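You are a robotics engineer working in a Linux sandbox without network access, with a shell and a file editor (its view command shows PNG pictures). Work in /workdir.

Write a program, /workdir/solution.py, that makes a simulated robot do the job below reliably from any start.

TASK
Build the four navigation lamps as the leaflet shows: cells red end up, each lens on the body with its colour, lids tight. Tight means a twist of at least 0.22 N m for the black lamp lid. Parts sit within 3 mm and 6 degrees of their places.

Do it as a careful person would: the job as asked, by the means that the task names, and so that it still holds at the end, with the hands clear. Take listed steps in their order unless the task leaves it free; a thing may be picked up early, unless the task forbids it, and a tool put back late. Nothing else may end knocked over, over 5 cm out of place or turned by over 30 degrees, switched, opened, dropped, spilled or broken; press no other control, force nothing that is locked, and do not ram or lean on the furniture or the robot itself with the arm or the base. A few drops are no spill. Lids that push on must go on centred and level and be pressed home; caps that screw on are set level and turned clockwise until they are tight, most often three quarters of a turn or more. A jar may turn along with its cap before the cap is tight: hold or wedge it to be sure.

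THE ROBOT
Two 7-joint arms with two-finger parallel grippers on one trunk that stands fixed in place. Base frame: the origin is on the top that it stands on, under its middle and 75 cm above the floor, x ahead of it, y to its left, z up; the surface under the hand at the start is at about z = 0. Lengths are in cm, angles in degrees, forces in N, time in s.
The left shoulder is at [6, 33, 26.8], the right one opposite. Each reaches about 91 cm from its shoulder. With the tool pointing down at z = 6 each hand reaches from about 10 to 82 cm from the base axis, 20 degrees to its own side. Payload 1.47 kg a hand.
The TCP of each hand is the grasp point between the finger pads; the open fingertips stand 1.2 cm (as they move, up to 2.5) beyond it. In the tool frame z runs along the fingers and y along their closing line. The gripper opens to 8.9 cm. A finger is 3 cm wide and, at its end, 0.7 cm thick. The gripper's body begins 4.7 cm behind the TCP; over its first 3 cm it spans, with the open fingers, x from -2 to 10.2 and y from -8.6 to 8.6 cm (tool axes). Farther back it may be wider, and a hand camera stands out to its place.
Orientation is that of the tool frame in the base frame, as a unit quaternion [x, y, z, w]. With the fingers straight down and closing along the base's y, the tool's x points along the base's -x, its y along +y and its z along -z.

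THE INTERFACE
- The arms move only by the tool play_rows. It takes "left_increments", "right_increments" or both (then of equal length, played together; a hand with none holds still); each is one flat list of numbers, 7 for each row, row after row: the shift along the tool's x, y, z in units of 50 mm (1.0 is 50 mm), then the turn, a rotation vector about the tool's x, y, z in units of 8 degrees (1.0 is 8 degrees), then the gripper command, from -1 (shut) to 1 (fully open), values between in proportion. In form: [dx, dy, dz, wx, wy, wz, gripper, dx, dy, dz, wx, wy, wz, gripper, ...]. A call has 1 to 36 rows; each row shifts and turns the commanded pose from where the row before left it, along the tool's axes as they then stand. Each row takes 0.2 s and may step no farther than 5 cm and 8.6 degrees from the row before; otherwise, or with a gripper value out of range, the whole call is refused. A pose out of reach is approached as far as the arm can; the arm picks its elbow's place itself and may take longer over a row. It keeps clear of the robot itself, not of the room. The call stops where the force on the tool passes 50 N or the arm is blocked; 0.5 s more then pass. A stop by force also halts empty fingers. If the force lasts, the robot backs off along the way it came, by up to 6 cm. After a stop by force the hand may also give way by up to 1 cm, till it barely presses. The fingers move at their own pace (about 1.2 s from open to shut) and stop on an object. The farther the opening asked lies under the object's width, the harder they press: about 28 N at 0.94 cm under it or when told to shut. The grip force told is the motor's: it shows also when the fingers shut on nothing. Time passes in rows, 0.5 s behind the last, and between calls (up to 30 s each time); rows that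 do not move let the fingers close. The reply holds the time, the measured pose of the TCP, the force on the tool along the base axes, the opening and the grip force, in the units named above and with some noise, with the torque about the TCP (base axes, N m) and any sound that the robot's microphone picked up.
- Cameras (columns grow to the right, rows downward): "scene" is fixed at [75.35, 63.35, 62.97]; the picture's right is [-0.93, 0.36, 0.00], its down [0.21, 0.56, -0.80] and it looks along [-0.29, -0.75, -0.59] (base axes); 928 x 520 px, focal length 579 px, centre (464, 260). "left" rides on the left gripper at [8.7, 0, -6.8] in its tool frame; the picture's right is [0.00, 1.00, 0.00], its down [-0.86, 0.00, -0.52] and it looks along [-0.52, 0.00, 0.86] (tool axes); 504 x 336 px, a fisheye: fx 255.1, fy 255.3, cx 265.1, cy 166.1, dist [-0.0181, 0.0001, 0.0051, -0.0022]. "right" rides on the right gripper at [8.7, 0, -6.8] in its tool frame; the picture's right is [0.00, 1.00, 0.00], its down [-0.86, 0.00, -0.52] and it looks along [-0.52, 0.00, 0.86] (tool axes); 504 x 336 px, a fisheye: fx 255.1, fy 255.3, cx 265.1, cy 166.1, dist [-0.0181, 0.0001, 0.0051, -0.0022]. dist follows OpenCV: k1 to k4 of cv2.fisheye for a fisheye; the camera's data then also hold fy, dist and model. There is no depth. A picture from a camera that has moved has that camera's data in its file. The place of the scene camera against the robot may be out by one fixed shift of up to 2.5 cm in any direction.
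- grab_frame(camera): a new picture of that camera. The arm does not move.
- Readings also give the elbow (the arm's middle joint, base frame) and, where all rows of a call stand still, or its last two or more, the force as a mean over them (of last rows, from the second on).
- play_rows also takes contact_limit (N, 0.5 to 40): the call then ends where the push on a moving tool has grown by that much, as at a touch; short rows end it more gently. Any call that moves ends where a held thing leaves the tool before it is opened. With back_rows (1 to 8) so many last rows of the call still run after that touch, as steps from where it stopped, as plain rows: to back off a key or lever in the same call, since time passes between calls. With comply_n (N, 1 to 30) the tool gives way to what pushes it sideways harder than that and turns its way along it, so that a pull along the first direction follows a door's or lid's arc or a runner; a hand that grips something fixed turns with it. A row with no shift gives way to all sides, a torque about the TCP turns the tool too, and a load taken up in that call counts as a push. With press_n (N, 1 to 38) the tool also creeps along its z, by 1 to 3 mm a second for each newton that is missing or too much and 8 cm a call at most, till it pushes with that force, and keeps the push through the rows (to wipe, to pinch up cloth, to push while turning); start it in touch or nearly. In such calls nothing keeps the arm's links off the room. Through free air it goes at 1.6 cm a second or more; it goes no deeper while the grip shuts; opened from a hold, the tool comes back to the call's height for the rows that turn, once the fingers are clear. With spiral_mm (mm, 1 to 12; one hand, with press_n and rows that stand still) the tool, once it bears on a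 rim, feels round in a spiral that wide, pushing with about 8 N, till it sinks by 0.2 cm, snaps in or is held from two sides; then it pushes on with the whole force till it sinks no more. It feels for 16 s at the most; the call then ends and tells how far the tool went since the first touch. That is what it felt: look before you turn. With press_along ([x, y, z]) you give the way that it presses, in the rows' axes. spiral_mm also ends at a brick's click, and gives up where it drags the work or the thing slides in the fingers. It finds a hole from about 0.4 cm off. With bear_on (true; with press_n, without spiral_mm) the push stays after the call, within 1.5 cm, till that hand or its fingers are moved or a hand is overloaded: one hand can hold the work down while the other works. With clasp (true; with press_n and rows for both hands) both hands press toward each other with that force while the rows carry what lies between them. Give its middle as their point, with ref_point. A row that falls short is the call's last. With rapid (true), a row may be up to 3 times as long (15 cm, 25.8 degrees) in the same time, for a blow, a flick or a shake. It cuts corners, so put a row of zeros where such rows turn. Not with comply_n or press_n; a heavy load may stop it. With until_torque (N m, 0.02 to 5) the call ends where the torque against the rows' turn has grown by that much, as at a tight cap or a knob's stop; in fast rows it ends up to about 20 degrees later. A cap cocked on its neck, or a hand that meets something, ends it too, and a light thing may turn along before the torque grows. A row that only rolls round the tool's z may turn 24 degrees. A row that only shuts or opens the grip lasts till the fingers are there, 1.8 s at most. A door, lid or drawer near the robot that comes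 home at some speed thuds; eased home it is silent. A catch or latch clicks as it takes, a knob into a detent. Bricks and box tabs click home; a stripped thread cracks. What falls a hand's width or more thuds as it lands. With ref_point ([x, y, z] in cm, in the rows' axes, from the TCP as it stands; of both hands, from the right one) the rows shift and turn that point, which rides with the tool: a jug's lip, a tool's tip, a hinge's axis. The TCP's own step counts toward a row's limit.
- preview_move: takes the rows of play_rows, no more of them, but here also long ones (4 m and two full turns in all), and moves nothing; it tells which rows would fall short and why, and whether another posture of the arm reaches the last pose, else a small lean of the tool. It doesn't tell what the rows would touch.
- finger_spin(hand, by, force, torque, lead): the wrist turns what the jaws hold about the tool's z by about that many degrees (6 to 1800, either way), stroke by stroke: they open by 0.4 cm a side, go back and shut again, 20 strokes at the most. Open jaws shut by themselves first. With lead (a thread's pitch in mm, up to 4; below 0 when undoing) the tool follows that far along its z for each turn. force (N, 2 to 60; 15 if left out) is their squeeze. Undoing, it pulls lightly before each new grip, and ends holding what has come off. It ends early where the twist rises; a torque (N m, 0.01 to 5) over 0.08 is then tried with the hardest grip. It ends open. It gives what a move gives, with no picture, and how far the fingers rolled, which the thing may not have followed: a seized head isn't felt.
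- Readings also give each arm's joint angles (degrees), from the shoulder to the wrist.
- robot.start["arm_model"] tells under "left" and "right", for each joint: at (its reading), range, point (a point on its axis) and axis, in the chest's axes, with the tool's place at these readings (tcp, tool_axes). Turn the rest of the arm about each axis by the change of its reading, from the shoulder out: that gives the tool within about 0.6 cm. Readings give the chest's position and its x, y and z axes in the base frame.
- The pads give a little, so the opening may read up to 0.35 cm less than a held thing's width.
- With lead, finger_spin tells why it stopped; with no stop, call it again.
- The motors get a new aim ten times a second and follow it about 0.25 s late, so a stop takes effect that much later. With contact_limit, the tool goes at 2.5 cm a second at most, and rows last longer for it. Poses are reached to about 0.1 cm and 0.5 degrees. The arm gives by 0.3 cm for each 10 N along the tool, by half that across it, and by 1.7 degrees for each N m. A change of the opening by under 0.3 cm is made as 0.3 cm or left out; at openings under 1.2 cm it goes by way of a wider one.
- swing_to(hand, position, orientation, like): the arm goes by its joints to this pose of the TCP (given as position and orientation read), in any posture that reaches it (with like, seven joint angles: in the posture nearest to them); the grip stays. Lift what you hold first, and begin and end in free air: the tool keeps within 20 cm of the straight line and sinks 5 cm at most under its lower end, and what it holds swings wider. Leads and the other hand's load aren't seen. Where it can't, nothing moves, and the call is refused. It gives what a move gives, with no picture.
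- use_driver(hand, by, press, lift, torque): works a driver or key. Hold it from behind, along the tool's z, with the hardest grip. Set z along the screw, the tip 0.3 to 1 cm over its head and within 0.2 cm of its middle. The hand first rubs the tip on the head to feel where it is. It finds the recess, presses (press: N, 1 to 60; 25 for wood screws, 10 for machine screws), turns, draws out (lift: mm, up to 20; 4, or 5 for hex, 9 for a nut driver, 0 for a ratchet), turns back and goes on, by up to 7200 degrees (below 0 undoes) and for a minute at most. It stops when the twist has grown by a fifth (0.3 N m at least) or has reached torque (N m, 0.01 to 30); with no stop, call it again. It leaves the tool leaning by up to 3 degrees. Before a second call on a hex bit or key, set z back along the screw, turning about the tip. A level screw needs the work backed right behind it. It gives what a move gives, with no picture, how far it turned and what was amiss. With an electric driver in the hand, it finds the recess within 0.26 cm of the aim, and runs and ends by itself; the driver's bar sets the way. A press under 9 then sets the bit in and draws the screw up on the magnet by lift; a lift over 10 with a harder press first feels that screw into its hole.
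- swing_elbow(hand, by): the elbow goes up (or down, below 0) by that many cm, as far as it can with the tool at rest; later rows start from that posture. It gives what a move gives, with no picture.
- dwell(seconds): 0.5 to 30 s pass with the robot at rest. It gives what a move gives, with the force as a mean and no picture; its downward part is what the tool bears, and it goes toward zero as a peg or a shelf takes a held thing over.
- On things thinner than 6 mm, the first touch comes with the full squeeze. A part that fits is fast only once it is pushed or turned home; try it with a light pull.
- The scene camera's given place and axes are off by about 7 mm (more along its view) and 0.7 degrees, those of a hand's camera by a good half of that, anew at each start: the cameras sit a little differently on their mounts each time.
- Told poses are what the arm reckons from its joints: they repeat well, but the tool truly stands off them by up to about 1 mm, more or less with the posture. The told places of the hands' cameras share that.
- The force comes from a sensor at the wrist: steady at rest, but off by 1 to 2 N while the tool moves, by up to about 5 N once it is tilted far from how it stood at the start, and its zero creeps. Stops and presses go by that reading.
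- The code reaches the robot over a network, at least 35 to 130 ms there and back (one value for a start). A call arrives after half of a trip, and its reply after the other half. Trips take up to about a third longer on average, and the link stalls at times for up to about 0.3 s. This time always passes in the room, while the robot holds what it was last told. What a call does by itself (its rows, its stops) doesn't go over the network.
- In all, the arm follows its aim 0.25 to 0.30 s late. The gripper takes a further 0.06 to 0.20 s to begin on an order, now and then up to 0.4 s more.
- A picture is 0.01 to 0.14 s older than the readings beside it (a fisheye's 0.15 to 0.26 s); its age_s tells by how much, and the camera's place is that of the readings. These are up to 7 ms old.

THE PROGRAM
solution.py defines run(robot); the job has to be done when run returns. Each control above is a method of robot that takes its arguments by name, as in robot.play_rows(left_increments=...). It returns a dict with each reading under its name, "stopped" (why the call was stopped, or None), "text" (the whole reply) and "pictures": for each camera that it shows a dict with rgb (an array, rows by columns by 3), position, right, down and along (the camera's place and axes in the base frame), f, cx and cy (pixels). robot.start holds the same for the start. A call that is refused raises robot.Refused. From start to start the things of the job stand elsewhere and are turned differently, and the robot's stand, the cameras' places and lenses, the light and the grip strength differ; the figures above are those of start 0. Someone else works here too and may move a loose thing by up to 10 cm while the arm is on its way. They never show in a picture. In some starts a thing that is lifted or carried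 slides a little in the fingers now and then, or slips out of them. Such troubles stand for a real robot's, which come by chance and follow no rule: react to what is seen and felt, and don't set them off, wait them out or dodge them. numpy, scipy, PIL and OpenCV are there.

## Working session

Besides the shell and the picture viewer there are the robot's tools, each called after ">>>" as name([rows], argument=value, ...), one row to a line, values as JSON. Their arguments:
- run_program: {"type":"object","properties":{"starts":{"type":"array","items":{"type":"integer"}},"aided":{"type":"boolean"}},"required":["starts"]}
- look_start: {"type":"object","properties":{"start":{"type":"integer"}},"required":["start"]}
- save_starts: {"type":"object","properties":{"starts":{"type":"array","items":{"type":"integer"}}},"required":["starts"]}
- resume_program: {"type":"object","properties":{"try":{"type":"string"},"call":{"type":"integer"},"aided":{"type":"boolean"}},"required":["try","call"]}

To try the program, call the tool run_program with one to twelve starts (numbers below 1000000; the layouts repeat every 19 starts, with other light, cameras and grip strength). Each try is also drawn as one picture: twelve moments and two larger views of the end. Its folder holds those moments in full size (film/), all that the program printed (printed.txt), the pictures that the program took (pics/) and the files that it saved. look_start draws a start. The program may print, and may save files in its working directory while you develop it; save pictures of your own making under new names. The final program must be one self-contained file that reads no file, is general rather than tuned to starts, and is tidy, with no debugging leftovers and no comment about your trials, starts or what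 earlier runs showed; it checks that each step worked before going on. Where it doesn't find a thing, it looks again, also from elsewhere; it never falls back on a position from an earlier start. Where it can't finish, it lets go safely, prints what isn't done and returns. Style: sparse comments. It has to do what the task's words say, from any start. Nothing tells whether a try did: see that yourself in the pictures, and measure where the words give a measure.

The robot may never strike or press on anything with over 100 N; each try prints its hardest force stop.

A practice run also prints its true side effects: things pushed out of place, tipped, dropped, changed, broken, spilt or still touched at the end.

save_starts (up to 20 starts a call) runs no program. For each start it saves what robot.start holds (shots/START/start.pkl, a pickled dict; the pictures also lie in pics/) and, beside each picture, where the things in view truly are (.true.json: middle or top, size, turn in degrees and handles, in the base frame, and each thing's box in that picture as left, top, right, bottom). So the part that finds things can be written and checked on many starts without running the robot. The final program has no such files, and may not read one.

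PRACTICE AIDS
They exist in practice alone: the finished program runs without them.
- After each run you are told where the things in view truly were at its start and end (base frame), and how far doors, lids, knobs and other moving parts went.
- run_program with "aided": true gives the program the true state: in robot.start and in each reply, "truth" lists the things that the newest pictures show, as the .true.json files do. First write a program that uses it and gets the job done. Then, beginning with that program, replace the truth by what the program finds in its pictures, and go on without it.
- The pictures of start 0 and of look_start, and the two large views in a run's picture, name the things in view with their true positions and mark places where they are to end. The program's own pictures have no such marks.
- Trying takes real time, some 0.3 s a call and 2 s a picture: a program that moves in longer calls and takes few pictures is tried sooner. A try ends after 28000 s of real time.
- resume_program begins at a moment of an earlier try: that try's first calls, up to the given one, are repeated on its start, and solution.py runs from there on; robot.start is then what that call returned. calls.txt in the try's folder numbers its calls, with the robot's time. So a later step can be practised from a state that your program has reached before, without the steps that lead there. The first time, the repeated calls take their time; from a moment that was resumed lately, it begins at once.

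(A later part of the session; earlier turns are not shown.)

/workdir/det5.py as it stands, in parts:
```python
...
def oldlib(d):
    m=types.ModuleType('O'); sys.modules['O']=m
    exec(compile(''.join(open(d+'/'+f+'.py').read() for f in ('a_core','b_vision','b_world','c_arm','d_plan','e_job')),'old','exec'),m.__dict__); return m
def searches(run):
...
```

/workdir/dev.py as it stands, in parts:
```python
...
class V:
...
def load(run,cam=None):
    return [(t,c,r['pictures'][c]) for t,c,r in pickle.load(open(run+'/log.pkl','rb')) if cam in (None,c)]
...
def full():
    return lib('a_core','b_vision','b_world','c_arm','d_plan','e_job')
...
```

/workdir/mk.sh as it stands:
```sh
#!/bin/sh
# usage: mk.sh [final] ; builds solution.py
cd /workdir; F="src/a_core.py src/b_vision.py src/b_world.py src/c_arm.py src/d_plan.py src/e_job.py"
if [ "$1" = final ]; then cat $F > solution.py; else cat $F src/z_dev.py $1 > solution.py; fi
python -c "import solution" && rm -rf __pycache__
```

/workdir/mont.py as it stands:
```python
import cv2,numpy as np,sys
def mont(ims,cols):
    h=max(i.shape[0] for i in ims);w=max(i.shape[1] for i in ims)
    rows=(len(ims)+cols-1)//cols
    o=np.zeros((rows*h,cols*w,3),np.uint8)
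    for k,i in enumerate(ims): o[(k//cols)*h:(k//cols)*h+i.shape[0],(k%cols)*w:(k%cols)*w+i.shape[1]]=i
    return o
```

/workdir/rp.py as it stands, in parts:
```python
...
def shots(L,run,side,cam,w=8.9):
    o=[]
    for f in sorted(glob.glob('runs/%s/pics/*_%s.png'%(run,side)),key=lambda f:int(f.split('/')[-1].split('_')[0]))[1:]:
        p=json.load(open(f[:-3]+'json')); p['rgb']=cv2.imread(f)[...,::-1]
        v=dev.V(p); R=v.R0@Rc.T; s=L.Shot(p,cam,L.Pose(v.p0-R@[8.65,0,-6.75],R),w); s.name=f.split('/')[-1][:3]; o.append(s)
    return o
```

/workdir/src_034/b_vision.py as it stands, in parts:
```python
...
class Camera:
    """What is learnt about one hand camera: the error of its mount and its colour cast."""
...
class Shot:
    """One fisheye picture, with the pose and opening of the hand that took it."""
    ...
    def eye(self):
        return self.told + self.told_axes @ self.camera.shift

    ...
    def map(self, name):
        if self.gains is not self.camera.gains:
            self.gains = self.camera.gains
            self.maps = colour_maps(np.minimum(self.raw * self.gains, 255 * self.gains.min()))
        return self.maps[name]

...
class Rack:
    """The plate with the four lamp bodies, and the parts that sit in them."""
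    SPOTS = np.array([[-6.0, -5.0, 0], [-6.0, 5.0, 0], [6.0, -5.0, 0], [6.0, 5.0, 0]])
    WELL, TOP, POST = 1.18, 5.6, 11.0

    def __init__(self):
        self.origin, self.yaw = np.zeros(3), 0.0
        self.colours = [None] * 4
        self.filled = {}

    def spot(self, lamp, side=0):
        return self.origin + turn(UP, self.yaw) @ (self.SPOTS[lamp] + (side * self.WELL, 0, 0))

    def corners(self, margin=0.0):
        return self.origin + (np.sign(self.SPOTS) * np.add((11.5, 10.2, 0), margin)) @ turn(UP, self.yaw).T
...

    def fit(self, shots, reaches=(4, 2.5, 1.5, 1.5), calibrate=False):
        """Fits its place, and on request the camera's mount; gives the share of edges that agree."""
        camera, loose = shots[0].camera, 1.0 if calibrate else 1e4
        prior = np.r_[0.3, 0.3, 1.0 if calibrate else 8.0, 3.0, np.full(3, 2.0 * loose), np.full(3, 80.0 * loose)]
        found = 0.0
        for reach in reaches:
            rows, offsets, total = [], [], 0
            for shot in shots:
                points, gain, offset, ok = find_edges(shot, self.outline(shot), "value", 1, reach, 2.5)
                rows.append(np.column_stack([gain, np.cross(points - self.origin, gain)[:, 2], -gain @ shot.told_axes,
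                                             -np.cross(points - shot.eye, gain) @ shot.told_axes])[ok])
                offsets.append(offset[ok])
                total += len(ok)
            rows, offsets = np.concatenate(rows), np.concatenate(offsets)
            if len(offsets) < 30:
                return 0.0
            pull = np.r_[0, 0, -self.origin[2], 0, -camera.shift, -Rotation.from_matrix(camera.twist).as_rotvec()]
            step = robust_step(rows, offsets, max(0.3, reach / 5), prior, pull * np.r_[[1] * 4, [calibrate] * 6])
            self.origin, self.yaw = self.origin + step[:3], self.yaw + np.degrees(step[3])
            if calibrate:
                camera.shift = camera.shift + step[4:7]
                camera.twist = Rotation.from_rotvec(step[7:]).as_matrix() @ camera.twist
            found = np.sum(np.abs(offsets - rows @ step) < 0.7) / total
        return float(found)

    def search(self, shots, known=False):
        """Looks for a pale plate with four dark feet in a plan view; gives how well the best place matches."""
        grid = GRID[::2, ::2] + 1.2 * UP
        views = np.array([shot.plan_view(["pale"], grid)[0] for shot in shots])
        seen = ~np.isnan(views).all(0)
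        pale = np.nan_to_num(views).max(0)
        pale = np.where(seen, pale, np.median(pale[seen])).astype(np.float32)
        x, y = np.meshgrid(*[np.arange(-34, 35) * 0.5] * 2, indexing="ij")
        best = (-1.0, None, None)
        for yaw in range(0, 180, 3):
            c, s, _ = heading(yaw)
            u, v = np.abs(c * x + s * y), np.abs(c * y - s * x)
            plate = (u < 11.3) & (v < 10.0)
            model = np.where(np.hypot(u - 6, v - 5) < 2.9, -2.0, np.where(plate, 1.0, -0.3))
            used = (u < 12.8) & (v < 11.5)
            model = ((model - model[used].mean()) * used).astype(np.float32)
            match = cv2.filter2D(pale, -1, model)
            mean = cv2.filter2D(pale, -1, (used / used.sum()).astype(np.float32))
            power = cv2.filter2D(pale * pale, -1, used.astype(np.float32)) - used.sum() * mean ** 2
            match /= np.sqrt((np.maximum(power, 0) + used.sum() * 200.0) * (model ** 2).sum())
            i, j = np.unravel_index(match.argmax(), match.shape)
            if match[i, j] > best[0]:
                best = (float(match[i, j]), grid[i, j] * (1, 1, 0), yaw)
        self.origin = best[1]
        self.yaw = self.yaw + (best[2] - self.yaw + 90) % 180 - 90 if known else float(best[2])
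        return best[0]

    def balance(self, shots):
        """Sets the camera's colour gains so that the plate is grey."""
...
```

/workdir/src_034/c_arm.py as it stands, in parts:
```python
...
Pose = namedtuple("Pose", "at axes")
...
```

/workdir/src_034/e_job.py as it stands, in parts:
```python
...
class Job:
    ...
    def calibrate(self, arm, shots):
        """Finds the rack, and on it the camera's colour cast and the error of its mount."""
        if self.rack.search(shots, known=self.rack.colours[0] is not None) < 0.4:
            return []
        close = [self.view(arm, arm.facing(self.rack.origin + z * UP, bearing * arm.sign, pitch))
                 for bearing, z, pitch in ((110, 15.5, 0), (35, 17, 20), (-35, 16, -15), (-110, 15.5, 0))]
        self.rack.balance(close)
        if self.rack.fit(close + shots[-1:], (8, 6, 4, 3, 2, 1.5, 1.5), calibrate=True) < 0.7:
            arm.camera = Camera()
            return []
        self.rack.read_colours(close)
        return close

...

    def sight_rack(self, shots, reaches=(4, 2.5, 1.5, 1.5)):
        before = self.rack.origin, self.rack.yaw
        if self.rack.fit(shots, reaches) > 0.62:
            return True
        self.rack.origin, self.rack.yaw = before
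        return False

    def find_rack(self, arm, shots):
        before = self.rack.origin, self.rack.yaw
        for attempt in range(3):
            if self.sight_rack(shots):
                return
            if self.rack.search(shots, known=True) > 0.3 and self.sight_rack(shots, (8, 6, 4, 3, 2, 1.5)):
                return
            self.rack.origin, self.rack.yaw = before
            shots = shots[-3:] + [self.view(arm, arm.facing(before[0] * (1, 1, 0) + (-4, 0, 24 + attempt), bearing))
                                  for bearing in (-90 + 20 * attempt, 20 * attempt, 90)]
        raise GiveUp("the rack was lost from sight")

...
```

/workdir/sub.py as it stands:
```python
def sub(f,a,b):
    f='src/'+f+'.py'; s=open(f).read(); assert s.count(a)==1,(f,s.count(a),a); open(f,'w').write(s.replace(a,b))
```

View /tmp/t.png

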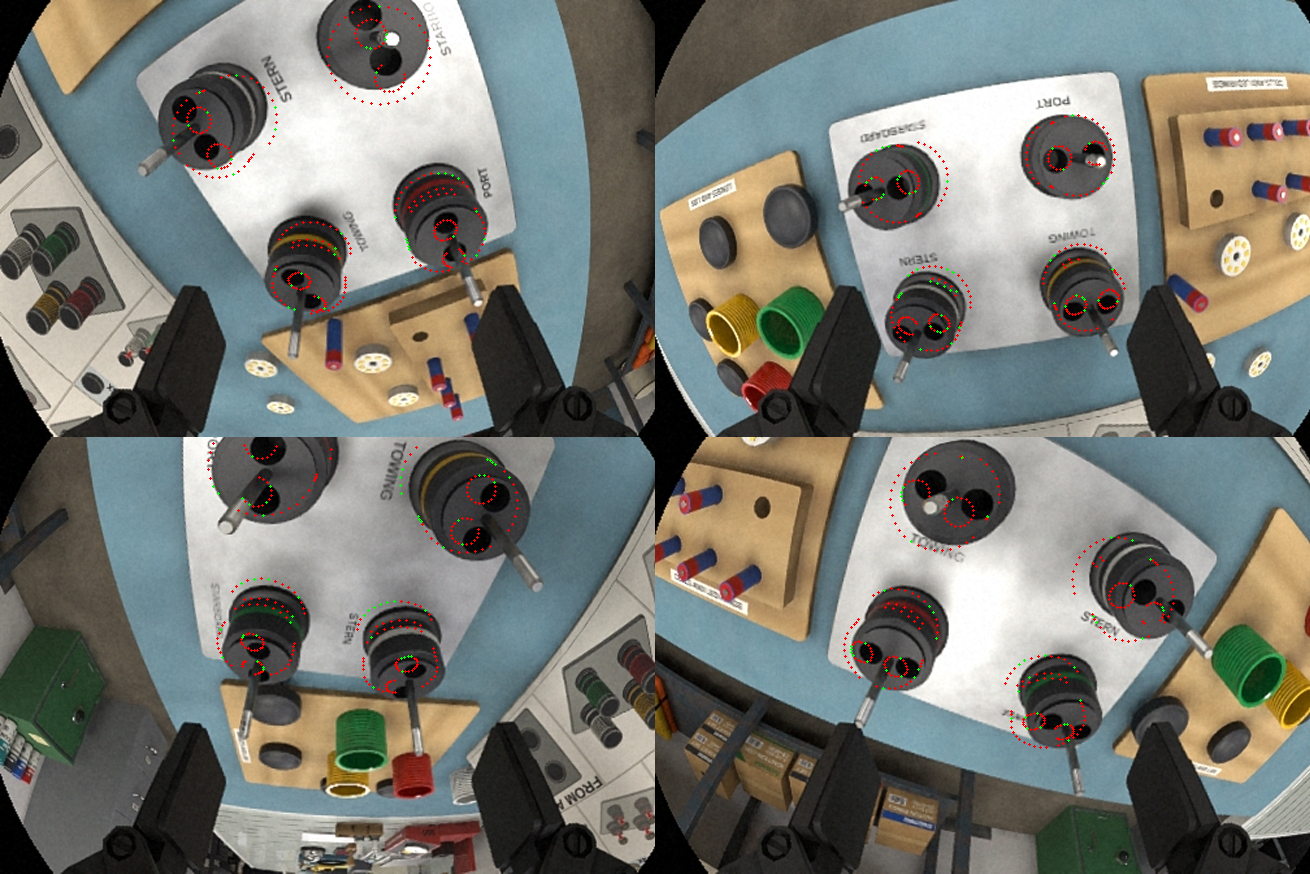

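```bash
cd /workdir && cat > cal_t.py <<'E'
import dev,rp,numpy as np,cv2,glob,sys,json,time
L=dev.full(); np.set_printoptions(precision=2,suppress=True)
cv2.setNumThreads(1)
def first(run,side,cam):
    o=[]
    for f in sorted(glob.glob('runs/%s/pics/*_%s.png'%(run,side)),key=lambda f:int(f.split('/')[-1].split('_')[0]))[1:12]:
        p=json.load(open(f[:-3]+'json')); p['rgb']=cv2.imread(f)[...,::-1]
        v=dev.V(p); R=v.R0@rp.Rc.T; o.append(L.Shot(p,cam,L.Pose(v.p0-R@[8.65,0,-6.75],R),8.9))
    return o
R8=(8,6,4,3,2,1.5,1.5); R16=(18,13,10)+R8
def old(r,W,C): return r.fit(C+W[-1:],R8,True)
def wide(r,W,C): return r.fit(C+W[-1:],R16,True)
def res(r,W,C): r.search(C,True); return r.fit(C+W[-1:],R8,True)
def both(r,W,C): r.search(C,True); return r.fit(C+W[-1:],R16,True)
if __name__=='__main__':
  rng=np.random.default_rng(int(sys.argv[1]))
  for run in [r[5:] for a in sys.argv[2:] for r in sorted(glob.glob('runs/%s*'%a))]:
    for side in ('right','left'):
        cam=L.Camera(); S=first(run,side,cam); W,C=S[:7],S[7:]; r=L.Rack(); m=r.search(W); o0,y0=r.origin,r.yaw; r.balance(C); g=cam.gains
        a=both(r,W,C); ref=r.origin; sh=cam.shift; tw=cam.twist
        line='%s %s m%.2f a%.2f miss %.2f cam %s %s |'%(run[4:],side[0],m,a,np.linalg.norm(o0-ref),sh,np.degrees(cv2.Rodrigues(tw)[0].ravel()))
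        told=[(s.told+s.told_axes@sh,s.told_axes@tw) for s in S]; tot=np.zeros(4,int)
        for k in range(3):
            d=rng.normal(0,0.55,3); t=cv2.Rodrigues(np.radians(rng.normal(0,0.7,3)))[0]
            for s,(p,A) in zip(S,told): s.told,s.told_axes=p+A@d,A@t
            cam.shift,cam.twist=np.zeros(3),np.eye(3); r=L.Rack(); r.search(W); o0,y0=r.origin,r.yaw
            for i,f in enumerate((old,wide,res,both)):
                cam.shift,cam.twist=np.zeros(3),np.eye(3); r.origin,r.yaw=o0,y0
                a=f(r,W,C); tot[i]+=a>0.7 and np.linalg.norm(r.origin-ref)<0.1
                if a>0.7 and np.linalg.norm(r.origin-ref)>=0.1: line+=' FALSE%d %.2f'%(i,np.linalg.norm(r.origin-ref))
        print(line,tot,flush=True)
E
(OMP_NUM_THREADS=1 OPENBLAS_NUM_THREADS=1 timeout 550 python cal_t.py 1 034_ > /tmp/c1.txt 2>&1 &) ; OMP_NUM_THREADS=1 OPENBLAS_NUM_THREADS=1 timeout 550 python cal_t.py 2 031_ > /tmp/c2.txt 2>&1; sleep 15; cat /tmp/c1.txt /tmp/c2.txt
```

```text
start300 r m0.63 a0.90 miss 0.53 cam [0.04 0.37 0.56] [ 0.36 -0.08  0.34] | [2 3 2 3]
start300 l m0.70 a0.94 miss 0.70 cam [-0.12  0.41  0.41] [-0.1   0.25  0.05] | [1 1 1 2]
start301 r m0.78 a0.94 miss 0.13 cam [ 0.25  0.26 -0.45] [-0.19  0.29 -0.15] | [1 3 1 3]
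start301 l m0.62 a0.95 miss 1.17 cam [-0.04 -0.14  1.07] [-0.43 -0.19  0.09] | [2 3 3 3]
start302 r m0.79 a0.93 miss 0.06 cam [-0.11 -0.07 -0.57] [-0.18  0.16  0.18] | [3 3 3 3]
start302 l m0.66 a0.95 miss 0.43 cam [-0.03  0.17  0.42] [ 0.12 -0.05 -0.3 ] | [2 3 3 3]
start303 r m0.65 a0.92 miss 0.46 cam [ 0.2   0.14 -0.55] [-0.22  0.08 -0.21] | [2 2 2 2]
start303 l m0.70 a0.94 miss 0.29 cam [-0.14  0.02 -0.46] [-0.15 -0.03 -0.36] | [2 3 2 3]
start304 r m0.76 a0.95 miss 0.13 cam [ 0.31 -0.07  0.44] [ 0.25 -0.14 -0.09] | [3 3 3 3]
start304 l m0.64 a0.95 miss 0.25 cam [ 0.36 -0.23  0.69] [-0.17  0.29  0.26] | [2 3 2 3]
start305 r m0.64 a0.92 miss 0.31 cam [-0.16  0.38 -0.33] [ 0.03 -0.37  0.08] | [1 3 2 3]
start305 l m0.76 a0.94 miss 0.43 cam [ 0.46 -0.01 -0.35] [-0.04  0.16 -0.03] | [1 3 1 3]
start306 r m0.74 a0.93 miss 0.28 cam [-0.4   0.11 -0.57] [ 0.08  0.12 -0.17] | [2 3 3 3]
start306 l m0.67 a0.94 miss 0.31 cam [-0.11 -0.36  0.21] [0.18 0.07 0.19] | [1 3 3 3]
start307 r m0.62 a0.93 miss 0.32 cam [ 0.26 -0.01 -0.58] [-0.06  0.55  0.45] | [3 3 3 3]
start307 l m0.74 a0.93 miss 0.22 cam [-0.19  0.09 -0.36] [-0.13 -0.09  0.07] | [1 3 2 3]
start308 r m0.72 a0.93 miss 0.31 cam [-0.23 -0.12 -0.53] [-0.31 -0.19  0.04] | [2 3 3 3]
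start308 l m0.73 a0.94 miss 0.18 cam [-0.35 -0.14  0.03] [-0.31  0.33 -0.13] | [1 3 2 3]
start309 r m0.68 a0.94 miss 0.49 cam [0.19 0.02 0.38] [ 0.11  0.08 -0.18] | [1 3 2 3]
start309 l m0.79 a0.94 miss 0.37 cam [0.2  0.21 0.53] [ 0.35 -0.05 -0.06] | [2 3 1 3]
start310 r m0.68 a0.94 miss 0.84 cam [0.19 0.03 0.52] [-0.33 -0.02  0.06] | [1 3 1 3]
start310 l m0.75 a0.94 miss 0.27 cam [-0.3  -0.36  0.15] [-0.16  0.04 -0.03] | [3 3 3 3]
start311 r m0.74 a0.92 miss 0.46 cam [ 0.09 -0.15  0.26] [-0.32  0.62 -0.1 ] | [2 3 2 3]
start311 l m0.65 a0.93 miss 0.29 cam [0.08 0.26 0.07] [-0.18  0.11 -0.74] | [1 3 1 3]
start250 r m0.67 a0.91 miss 0.29 cam [-0.15  0.   -0.42] [ 0.12 -0.23  0.52] | [3 3 3 3]
start250 l m0.75 a0.88 miss 0.37 cam [ 0.1  -0.   -0.47] [-0.46  0.15  0.31] | [2 2 2 3]
start251 r m0.69 a0.92 miss 0.68 cam [-0.12  0.13  0.63] [-0.3   0.45 -0.32] | [1 2 1 3]
start251 l m0.74 a0.94 miss 0.52 cam [0.12 0.08 0.56] [-0.05 -0.11  0.52] | [1 3 2 3]
start252 r m0.71 a0.95 miss 0.31 cam [-0.11  0.13 -0.23] [-0.24  0.3  -0.05] | [2 3 2 3]
start252 l m0.81 a0.92 miss 0.31 cam [-0.05 -0.35 -0.13] [-0.14  0.16  0.32] | [3 3 3 3]
start253 r m0.61 a0.91 miss 0.93 cam [-0.08  0.48 -0.08] [-0.46  0.94 -0.08] | [2 3 2 3]
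start253 l m0.76 a0.94 miss 0.45 cam [-0.06  0.12 -0.5 ] [-0.43  0.08 -0.07] | [2 3 2 3]
start254 r m0.74 a0.93 miss 0.30 cam [0.05 0.08 0.04] [-0.03  0.66 -0.13] | [2 3 2 3]
start254 l m0.63 a0.94 miss 0.89 cam [0.19 0.43 0.13] [-0.35  0.08  0.47] | [2 3 2 3]
start255 r m0.63 a0.94 miss 0.66 cam [0.59 0.07 0.35] [-0.29  0.06 -0.35] | [1 3 3 3]
start255 l m0.73 a0.94 miss 0.79 cam [ 0.18  0.22 -1.09] [ 0.37 -0.07  0.03] | [1 3 2 3]
start256 r m0.69 a0.93 miss 0.56 cam [-0.1  -0.22 -1.01] [0.19 0.46 0.52] | [0 2 0 2]
start256 l m0.64 a0.94 miss 0.86 cam [-0.13 -0.19  0.79] [ 0.38 -0.17 -0.04] | [2 3 2 2]
start257 r m0.62 a0.94 miss 0.44 cam [ 0.63  0.04 -0.02] [ 0.19 -0.46  0.27] | [2 3 3 3]
start257 l m0.80 a0.93 miss 0.10 cam [ 0.29  0.15 -0.74] [-0.12 -0.08 -0.16] | [2 3 2 3]
start258 r m0.61 a0.92 miss 0.22 cam [0.02 0.11 0.45] [ 0.02  0.35 -0.  ] | [1 2 2 3]
start258 l m0.76 a0.91 miss 0.27 cam [ 0.02 -0.2  -0.41] [ 0.27  0.24 -0.23] | [2 3 2 3]
start259 r m0.76 a0.93 miss 0.21 cam [-0.33  0.07 -0.05] [-0.34 -0.19 -0.12] | [2 3 2 3]
start259 l m0.68 a0.94 miss 0.21 cam [-0.24  0.24 -0.55] [-0.23  0.04  0.01] | [0 2 1 3]
start260 r m0.73 a0.93 miss 0.23 cam [ 0.42 -0.1  -0.1 ] [-0.02 -0.4   0.09] | [1 3 1 3]
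start260 l m0.72 a0.94 miss 0.41 cam [-0.08  0.08  0.32] [0.08 0.22 0.32] | [3 3 3 3]
start261 r m0.73 a0.89 miss 0.26 cam [ 0.05  0.17 -0.5 ] [-0.   -0.03 -0.01] | [2 3 2 3]
start261 l m0.69 a0.95 miss 0.35 cam [0.04 0.74 0.34] [ 0.25  0.19 -0.07] | [1 3 3 3]
```

```bash
cd /workdir && python - <<'E'
from sub import sub
sub('b_vision','''    def search(self, shots, known=False):''','''    def calibrate(self, shots):
        """Fits its place together with the camera's mount, from several starting points if need be."""
        camera = shots[0].camera
        for shift in 0.8 * np.vstack([np.zeros(3), np.eye(3), -np.eye(3)]):
            camera.shift, camera.twist = shift, np.eye(3)
            self.search(shots, known=True)
            if self.fit(shots, self.FAR, calibrate=True) > 0.7:
                return True
        return False

    def search(self, shots, known=False):''')
sub('b_vision','''    WELL, TOP, POST = 1.18, 5.6, 11.0
''','''    WELL, TOP, POST = 1.18, 5.6, 11.0
    # How far from its outline edges are sought (px), step by step.
    NEAR, MIDDLING, FAR = (4, 2.5, 1.5, 1.5), (8, 6, 4, 3, 2, 1.5), (18, 13, 10, 8, 6, 4, 3, 2, 1.5, 1.5)
''')
sub('b_vision','def fit(self, shots, reaches=(4, 2.5, 1.5, 1.5), calibrate=False):','def fit(self, shots, reaches, calibrate=False):')
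sub('e_job','''        if self.rack.fit(close + shots[-1:], (8, 6, 4, 3, 2, 1.5, 1.5), calibrate=True) < 0.7:
''','''        if not self.rack.calibrate(close + shots[-1:]):
''')
sub('e_job','def sight_rack(self, shots, reaches=(4, 2.5, 1.5, 1.5)):','def sight_rack(self, shots, reaches=Rack.NEAR):')
sub('e_job','''            if self.rack.search(shots, known=True) > 0.3 and self.sight_rack(shots, (8, 6, 4, 3, 2, 1.5)):
                return
''','''            self.rack.search(shots, known=True)
            if self.sight_rack(shots, Rack.MIDDLING) or self.sight_rack(shots, Rack.FAR):
                return
''')
E
cat > cal2_t.py <<'E'
from cal_t import *
rng=np.random.default_rng(int(sys.argv[1])); n=ok=0; A=[]
for run in [r[5:] for a in sys.argv[2:] for r in sorted(glob.glob('runs/%s*'%a))]:
    for side in ('right','left'):
        cam=L.Camera(); S=first(run,side,cam); W,C=S[:7],S[7:]; r=L.Rack(); m=r.search(W); r.balance(C)
        t0=time.time(); assert r.calibrate(C+W[-1:]); t0=time.time()-t0; ref=r.origin; sh=cam.shift; tw=cam.twist
        told=[(s.told+s.told_axes@sh,s.told_axes@tw) for s in S]
        for k in range(5):
            d=rng.normal(0,0.55,3); t=cv2.Rodrigues(np.radians(rng.normal(0,0.7,3)))[0]
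            for s,(p,X) in zip(S,told): s.told,s.told_axes=p+X@d,X@t
            cam.shift,cam.twist=np.zeros(3),np.eye(3); r=L.Rack(); m=r.search(W)
            g=r.calibrate(C+W[-1:]); e=np.linalg.norm(r.origin-ref); n+=1; ok+=g and e<0.1 and m>0.4; A.append(m)
            if not(g and e<0.1 and m>0.4): print(run,side,g,'m%.2f e%.2f'%(m,e),d,flush=True)
print(ok,n,'min match',min(A),'t',t0)
E
export OMP_NUM_THREADS=1 OPENBLAS_NUM_THREADS=1; (timeout 550 python cal2_t.py 1 034_ > /tmp/c1.txt 2>&1 &) ; timeout 550 python cal2_t.py 2 031_ > /tmp/c2.txt 2>&1; sleep 15; cat /tmp/c1.txt /tmp/c2.txt
```

```text
034_start302 right False m0.28 e1.52 [ 0.84 -0.84 -1.36]
034_start311 left False m0.38 e56.57 [-1.95 -1.1  -0.29]
118 120 min match 0.28178590536117554 t 0.7193443775177002
031_start250 right True m0.37 e0.00 [-0.56  0.43  1.13]
031_start255 right True m0.40 e0.00 [0.87 0.33 0.27]
118 120 min match 0.36976543068885803 t 0.7031452655792236
```

>>> save_starts(starts=[400,401,402,403,404,405,406,407,408,409,410,411,412,413,414,415,416,417,418,419])

```text
shots/400: start.pkl, pics/000_scene.true.json, pics/000_right.true.json, pics/000_left.true.json
shots/401: start.pkl, pics/000_scene.true.json, pics/000_right.true.json, pics/000_left.true.json
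shots/402: start.pkl, pics/000_scene.true.json, pics/000_right.true.json, pics/000_left.true.json
shots/403: start.pkl, pics/000_scene.true.json, pics/000_right.true.json, pics/000_left.true.json
shots/404: start.pkl, pics/000_scene.true.json, pics/000_right.true.json, pics/000_left.true.json
shots/405: start.pkl, pics/000_scene.true.json, pics/000_right.true.json, pics/000_left.true.json
shots/406: start.pkl, pics/000_scene.true.json, pics/000_right.true.json, pics/000_left.true.json
shots/407: start.pkl, pics/000_scene.true.json, pics/000_right.true.json, pics/000_left.true.json
shots/408: start.pkl, pics/000_scene.true.json, pics/000_right.true.json, pics/000_left.true.json
shots/409: start.pkl, pics/000_scene.true.json, pics/000_right.true.json, pics/000_left.true.json
shots/410: start.pkl, pics/000_scene.true.json, pics/000_right.true.json, pics/000_left.true.json
shots/411: start.pkl, pics/000_scene.true.json, pics/000_right.true.json, pics/000_left.true.json
shots/412: start.pkl, pics/000_scene.true.json, pics/000_right.true.json, pics/000_left.true.json
shots/413: start.pkl, pics/000_scene.true.json, pics/000_right.true.json, pics/000_left.true.json
shots/414: start.pkl, pics/000_scene.true.json, pics/000_right.true.json, pics/000_left.true.json
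shots/415: start.pkl, pics/000_scene.true.json, pics/000_right.true.json, pics/000_left.true.json
shots/416: start.pkl, pics/000_scene.true.json, pics/000_right.true.json, pics/000_left.true.json
shots/417: start.pkl, pics/000_scene.true.json, pics/000_right.true.json, pics/000_left.true.json
shots/418: start.pkl, pics/000_scene.true.json, pics/000_right.true.json, pics/000_left.true.json
shots/419: start.pkl, pics/000_scene.true.json, pics/000_right.true.json, pics/000_left.true.json
```

```bash
cd /workdir; cat stats.py | head -30
```

```text
from dev import *
import glob
L=lib('a_core','b_vision')
def truth_parts(L,S):
    T={}
    for s in S['left']+S['right']:
        for t in s.truth or []: T[(t['name'],*t['centre'])]=t
    out=[]
    for t in T.values():
        n=t['name']
        if 'rack' in n: continue
        k='cell' if 'cell' in n else 'ring' if 'ring' in n else 'lens' if 'lens' in n else 'lid'
        p=L.Part.make(k,n.split()[0],t['centre']); p.tilt=t['tilt']; out.append(p)
    return out
if __name__=='__main__':
  for run in sorted(glob.glob('runs/01[23]_*')):
    S,racks=calibrated(L,run); P=truth_parts(L,S)
    pickle.dump({k:(v[0].camera.shift,v[0].camera.twist,v[0].camera.gains,racks[k].origin,racks[k].yaw,racks[k].colours) for k,v in S.items()},open(run+'/cal.pkl','wb'))
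    for side in S:
        r=racks[side]; D={}
        def add(n,s,pts,skip=None):
            pts=pts[s.sees(pts,[q for q in P if q is not skip]+r.solids(),.3)]
            if len(pts): D.setdefault(n,[]).append(s.sample('rgb',s.project(pts)[None])[0]+8)
        for s in S[side]:
            add('table',s,np.array([(x,y,0.) for x in (73,75) for y in range(-12,40,3)]+[(x,y,0) for x in (38,) for y in r.origin[1]+np.arange(-8,8)]))
            add('plate',s,r.origin+np.array([(x,y,1.) for x in range(-2,3) for y in range(-2,3)]))
            for p in P:
                if p.tilt or np.linalg.norm(p.centre-s.eye)>38: continue
                if p.kind=='ring': add('ring',s,L.rim(p.top,L.UP,.7,12)[0],p)
                if p.kind=='lens':
```

>>> save_starts(starts=[420,421,422,423,424,425,426,427,428,429,430,431,432,433,434,435,436,437,438,439])

```text
shots/420: start.pkl, pics/000_scene.true.json, pics/000_right.true.json, pics/000_left.true.json
shots/421: start.pkl, pics/000_scene.true.json, pics/000_right.true.json, pics/000_left.true.json
shots/422: start.pkl, pics/000_scene.true.json, pics/000_right.true.json, pics/000_left.true.json
shots/423: start.pkl, pics/000_scene.true.json, pics/000_right.true.json, pics/000_left.true.json
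shots/424: start.pkl, pics/000_scene.true.json, pics/000_right.true.json, pics/000_left.true.json
shots/425: start.pkl, pics/000_scene.true.json, pics/000_right.true.json, pics/000_left.true.json
shots/426: start.pkl, pics/000_scene.true.json, pics/000_right.true.json, pics/000_left.true.json
shots/427: start.pkl, pics/000_scene.true.json, pics/000_right.true.json, pics/000_left.true.json
shots/428: start.pkl, pics/000_scene.true.json, pics/000_right.true.json, pics/000_left.true.json
shots/429: start.pkl, pics/000_scene.true.json, pics/000_right.true.json, pics/000_left.true.json
shots/430: start.pkl, pics/000_scene.true.json, pics/000_right.true.json, pics/000_left.true.json
shots/431: start.pkl, pics/000_scene.true.json, pics/000_right.true.json, pics/000_left.true.json
shots/432: start.pkl, pics/000_scene.true.json, pics/000_right.true.json, pics/000_left.true.json
shots/433: start.pkl, pics/000_scene.true.json, pics/000_right.true.json, pics/000_left.true.json
shots/434: start.pkl, pics/000_scene.true.json, pics/000_right.true.json, pics/000_left.true.json
shots/435: start.pkl, pics/000_scene.true.json, pics/000_right.true.json, pics/000_left.true.json
shots/436: start.pkl, pics/000_scene.true.json, pics/000_right.true.json, pics/000_left.true.json
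shots/437: start.pkl, pics/000_scene.true.json, pics/000_right.true.json, pics/000_left.true.json
shots/438: start.pkl, pics/000_scene.true.json, pics/000_right.true.json, pics/000_left.true.json
shots/439: start.pkl, pics/000_scene.true.json, pics/000_right.true.json, pics/000_left.true.json
```

>>> save_starts(starts=[440,441,442,443,444,445,446,447,448,449,450,451,452,453,454,455,456,457,458,459])

```text
shots/440: start.pkl, pics/000_scene.true.json, pics/000_right.true.json, pics/000_left.true.json
shots/441: start.pkl, pics/000_scene.true.json, pics/000_right.true.json, pics/000_left.true.json
shots/442: start.pkl, pics/000_scene.true.json, pics/000_right.true.json, pics/000_left.true.json
shots/443: start.pkl, pics/000_scene.true.json, pics/000_right.true.json, pics/000_left.true.json
shots/444: start.pkl, pics/000_scene.true.json, pics/000_right.true.json, pics/000_left.true.json
shots/445: start.pkl, pics/000_scene.true.json, pics/000_right.true.json, pics/000_left.true.json
shots/446: start.pkl, pics/000_scene.true.json, pics/000_right.true.json, pics/000_left.true.json
shots/447: start.pkl, pics/000_scene.true.json, pics/000_right.true.json, pics/000_left.true.json
shots/448: start.pkl, pics/000_scene.true.json, pics/000_right.true.json, pics/000_left.true.json
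shots/449: start.pkl, pics/000_scene.true.json, pics/000_right.true.json, pics/000_left.true.json
shots/450: start.pkl, pics/000_scene.true.json, pics/000_right.true.json, pics/000_left.true.json
shots/451: start.pkl, pics/000_scene.true.json, pics/000_right.true.json, pics/000_left.true.json
shots/452: start.pkl, pics/000_scene.true.json, pics/000_right.true.json, pics/000_left.true.json
shots/453: start.pkl, pics/000_scene.true.json, pics/000_right.true.json, pics/000_left.true.json
shots/454: start.pkl, pics/000_scene.true.json, pics/000_right.true.json, pics/000_left.true.json
shots/455: start.pkl, pics/000_scene.true.json, pics/000_right.true.json, pics/000_left.true.json
shots/456: start.pkl, pics/000_scene.true.json, pics/000_right.true.json, pics/000_left.true.json
shots/457: start.pkl, pics/000_scene.true.json, pics/000_right.true.json, pics/000_left.true.json
shots/458: start.pkl, pics/000_scene.true.json, pics/000_right.true.json, pics/000_left.true.json
shots/459: start.pkl, pics/000_scene.true.json, pics/000_right.true.json, pics/000_left.true.json
```

>>> save_starts(starts=[460,461,462,463,464,465,466,467,468,469,470,471,472,473,474,475,476,477,478,479])

```text
shots/460: start.pkl, pics/000_scene.true.json, pics/000_right.true.json, pics/000_left.true.json
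shots/461: start.pkl, pics/000_scene.true.json, pics/000_right.true.json, pics/000_left.true.json
shots/462: start.pkl, pics/000_scene.true.json, pics/000_right.true.json, pics/000_left.true.json
shots/463: start.pkl, pics/000_scene.true.json, pics/000_right.true.json, pics/000_left.true.json
shots/464: start.pkl, pics/000_scene.true.json, pics/000_right.true.json, pics/000_left.true.json
shots/465: start.pkl, pics/000_scene.true.json, pics/000_right.true.json, pics/000_left.true.json
shots/466: start.pkl, pics/000_scene.true.json, pics/000_right.true.json, pics/000_left.true.json
shots/467: start.pkl, pics/000_scene.true.json, pics/000_right.true.json, pics/000_left.true.json
shots/468: start.pkl, pics/000_scene.true.json, pics/000_right.true.json, pics/000_left.true.json
shots/469: start.pkl, pics/000_scene.true.json, pics/000_right.true.json, pics/000_left.true.json
shots/470: start.pkl, pics/000_scene.true.json, pics/000_right.true.json, pics/000_left.true.json
shots/471: start.pkl, pics/000_scene.true.json, pics/000_right.true.json, pics/000_left.true.json
shots/472: start.pkl, pics/000_scene.true.json, pics/000_right.true.json, pics/000_left.true.json
shots/473: start.pkl, pics/000_scene.true.json, pics/000_right.true.json, pics/000_left.true.json
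shots/474: start.pkl, pics/000_scene.true.json, pics/000_right.true.json, pics/000_left.true.json
shots/475: start.pkl, pics/000_scene.true.json, pics/000_right.true.json, pics/000_left.true.json
shots/476: start.pkl, pics/000_scene.true.json, pics/000_right.true.json, pics/000_left.true.json
shots/477: start.pkl, pics/000_scene.true.json, pics/000_right.true.json, pics/000_left.true.json
shots/478: start.pkl, pics/000_scene.true.json, pics/000_right.true.json, pics/000_left.true.json
shots/479: start.pkl, pics/000_scene.true.json, pics/000_right.true.json, pics/000_left.true.json
```

>>> save_starts(starts=[480,481,482,483,484,485,486,487,488,489,490,491,492,493,494,495,496,497,498,499])

```text
shots/480: start.pkl, pics/000_scene.true.json, pics/000_right.true.json, pics/000_left.true.json
shots/481: start.pkl, pics/000_scene.true.json, pics/000_right.true.json, pics/000_left.true.json
shots/482: start.pkl, pics/000_scene.true.json, pics/000_right.true.json, pics/000_left.true.json
shots/483: start.pkl, pics/000_scene.true.json, pics/000_right.true.json, pics/000_left.true.json
shots/484: start.pkl, pics/000_scene.true.json, pics/000_right.true.json, pics/000_left.true.json
shots/485: start.pkl, pics/000_scene.true.json, pics/000_right.true.json, pics/000_left.true.json
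shots/486: start.pkl, pics/000_scene.true.json, pics/000_right.true.json, pics/000_left.true.json
shots/487: start.pkl, pics/000_scene.true.json, pics/000_right.true.json, pics/000_left.true.json
shots/488: start.pkl, pics/000_scene.true.json, pics/000_right.true.json, pics/000_left.true.json
shots/489: start.pkl, pics/000_scene.true.json, pics/000_right.true.json, pics/000_left.true.json
shots/490: start.pkl, pics/000_scene.true.json, pics/000_right.true.json, pics/000_left.true.json
shots/491: start.pkl, pics/000_scene.true.json, pics/000_right.true.json, pics/000_left.true.json
shots/492: start.pkl, pics/000_scene.true.json, pics/000_right.true.json, pics/000_left.true.json
shots/493: start.pkl, pics/000_scene.true.json, pics/000_right.true.json, pics/000_left.true.json
shots/494: start.pkl, pics/000_scene.true.json, pics/000_right.true.json, pics/000_left.true.json
shots/495: start.pkl, pics/000_scene.true.json, pics/000_right.true.json, pics/000_left.true.json
shots/496: start.pkl, pics/000_scene.true.json, pics/000_right.true.json, pics/000_left.true.json
shots/497: start.pkl, pics/000_scene.true.json, pics/000_right.true.json, pics/000_left.true.json
shots/498: start.pkl, pics/000_scene.true.json, pics/000_right.true.json, pics/000_left.true.json
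shots/499: start.pkl, pics/000_scene.true.json, pics/000_right.true.json, pics/000_left.true.json
```

```bash
cd /workdir && cat > ext.py <<'E'
import glob,cv2,numpy as np,re,collections,json
# per start and hand camera: brightness, cast, sharpness, grain, relative to the other starts of the same layout
F={}
for d in glob.glob('shots/*')+glob.glob('runs/0[23]*_start*'):
    n=int(re.findall(r'\d+',d)[-1])
    for s in ('left','right'):
        im=cv2.imread(d+'/pics/000_%s.png'%s)
        if im is None: continue
        im=im[10:250,60:470].astype(np.float32)+4; g=im[...,1]
        b=cv2.GaussianBlur(g,(0,0),1.0); b3=cv2.GaussianBlur(g,(0,0),3); hp=g-b; gr=np.hypot(*np.gradient(b)); gr3=np.hypot(*np.gradient(b3))
        flat=gr3<np.percentile(gr3,30); m=np.log(im).mean((0,1))
        F[n,s]=np.array([m[1],m[2]-m[1],m[0]-m[1],np.log(np.percentile(np.hypot(*np.gradient(g)),99)/np.percentile(gr3,99)),np.log(np.std(hp[flat])/np.mean(g[flat])**.5),(im.min(2)>254).mean()])
G=collections.defaultdict(list)
for (n,s),f in F.items(): G[n%19,s].append(f)
R={k:f-np.median(G[k[0]%19,k[1]],0) for k,f in F.items()}
ran={int(re.findall(r'\d+',d)[-1]) for d in glob.glob('runs/0[23]*_start*') if int(d[5:8]) in (24,27,28,31,32,34)}
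for i,name in enumerate('bright red blue sharp grain clip'.split()):
    o=sorted(R,key=lambda k:R[k][i]); f=lambda k:'%d%s%s %.2f'%(k[0],k[1][0],'*'*(k[0] in ran),R[k][i])
    print(name,'|',', '.join(map(f,o[:5])),'|',', '.join(map(f,o[::-1][:5])))
E
python ext.py
```

```text
bright | 2r -0.38, 119r -0.24, 205r* -0.23, 7r -0.21, 414l -0.19 | 218r* 0.45, 15r 0.35, 473l 0.29, 11l 0.29, 10l 0.23
red | 208l* -0.21, 25r -0.10, 433l -0.08, 464r -0.08, 443r -0.08 | 35r* 0.21, 211r* 0.21, 102r 0.17, 218l* 0.10, 214l* 0.09
blue | 35r* -0.13, 211r* -0.10, 102r -0.10, 218l* -0.09, 6l -0.08 | 208l* 0.09, 212l* 0.08, 406l 0.07, 36r* 0.07, 257r* 0.06
sharp | 236r* -0.38, 119r -0.36, 424r -0.35, 253r* -0.34, 460l -0.31 | 210r* 0.32, 202l* 0.29, 487r 0.28, 475l 0.28, 32l 0.27
grain | 118r -0.83, 416r -0.77, 7r -0.74, 217l* -0.72, 5l -0.62 | 487r 0.75, 427r 0.70, 479l 0.69, 484l 0.66, 202r* 0.57
clip | 496l -0.00, 2l -0.00, 458l -0.00, 21l* -0.00, 211l* -0.00 | 15r 0.08, 218r* 0.08, 300r* 0.03, 470l 0.02, 10l 0.01[ WARN:0@6.271] global loadsave.cpp:275 findDecoder imread_('runs/026_start201/pics/000_left.png'): can't open/read file: check file path/integrity
[ WARN:0@6.271] global loadsave.cpp:275 findDecoder imread_('runs/026_start201/pics/000_right.png'): can't open/read file: check file path/integrity
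```

```bash
cd /workdir && ./mk.sh; cat ev.py
```

```text
import sys,re
for run in sys.argv[1:]:
    L=open('runs/%s/notes.txt'%run).read().split('\n'); fill=''; pushes=0; out=[]; hard=''
    for i,l in enumerate(L):
        t=l.strip()
        if t.startswith('>fill'): fill=t[7:-1]; pushes=0
        tag=None
        if t.startswith('<check_hold True'): tag='SLID '+re.sub(r'.*?\] (\d\.\d\d)\) best .*\] (\d\.\d\d)\) n \d+ (held.*) filled.*',r'\1>\2 \3',L[i+1].strip())
        elif t.startswith('>push_home'):
            pushes+=1
            if pushes>1: tag='push%d'%pushes
        elif re.match(r'>(DROPPED|search_near|search_all|find_rack|mark_obs|set_down|lose)',t): tag=t[:90]
        elif t.startswith(('REFUSED','preview','Traceback','<take False','<screw False','<work_in False')): tag=t[:90]
        elif 'left the tool' in t or 'thud' in t or 'blocked' in t or 'crack' in t or 'passed' in t: tag=t[:50]+' .. '+t[t.find(']',t.find('J ['))+1:][:110]
        m=re.search(r'hardest[^\']*',t)
        if m and m.group(0)!=hard: hard=m.group(0); tag=(tag or t[:50])+' '+hard
        if tag: out.append('%4d %-12s %s'%(i+1,fill,tag))
    print('==',run); print('\n'.join(out))
```

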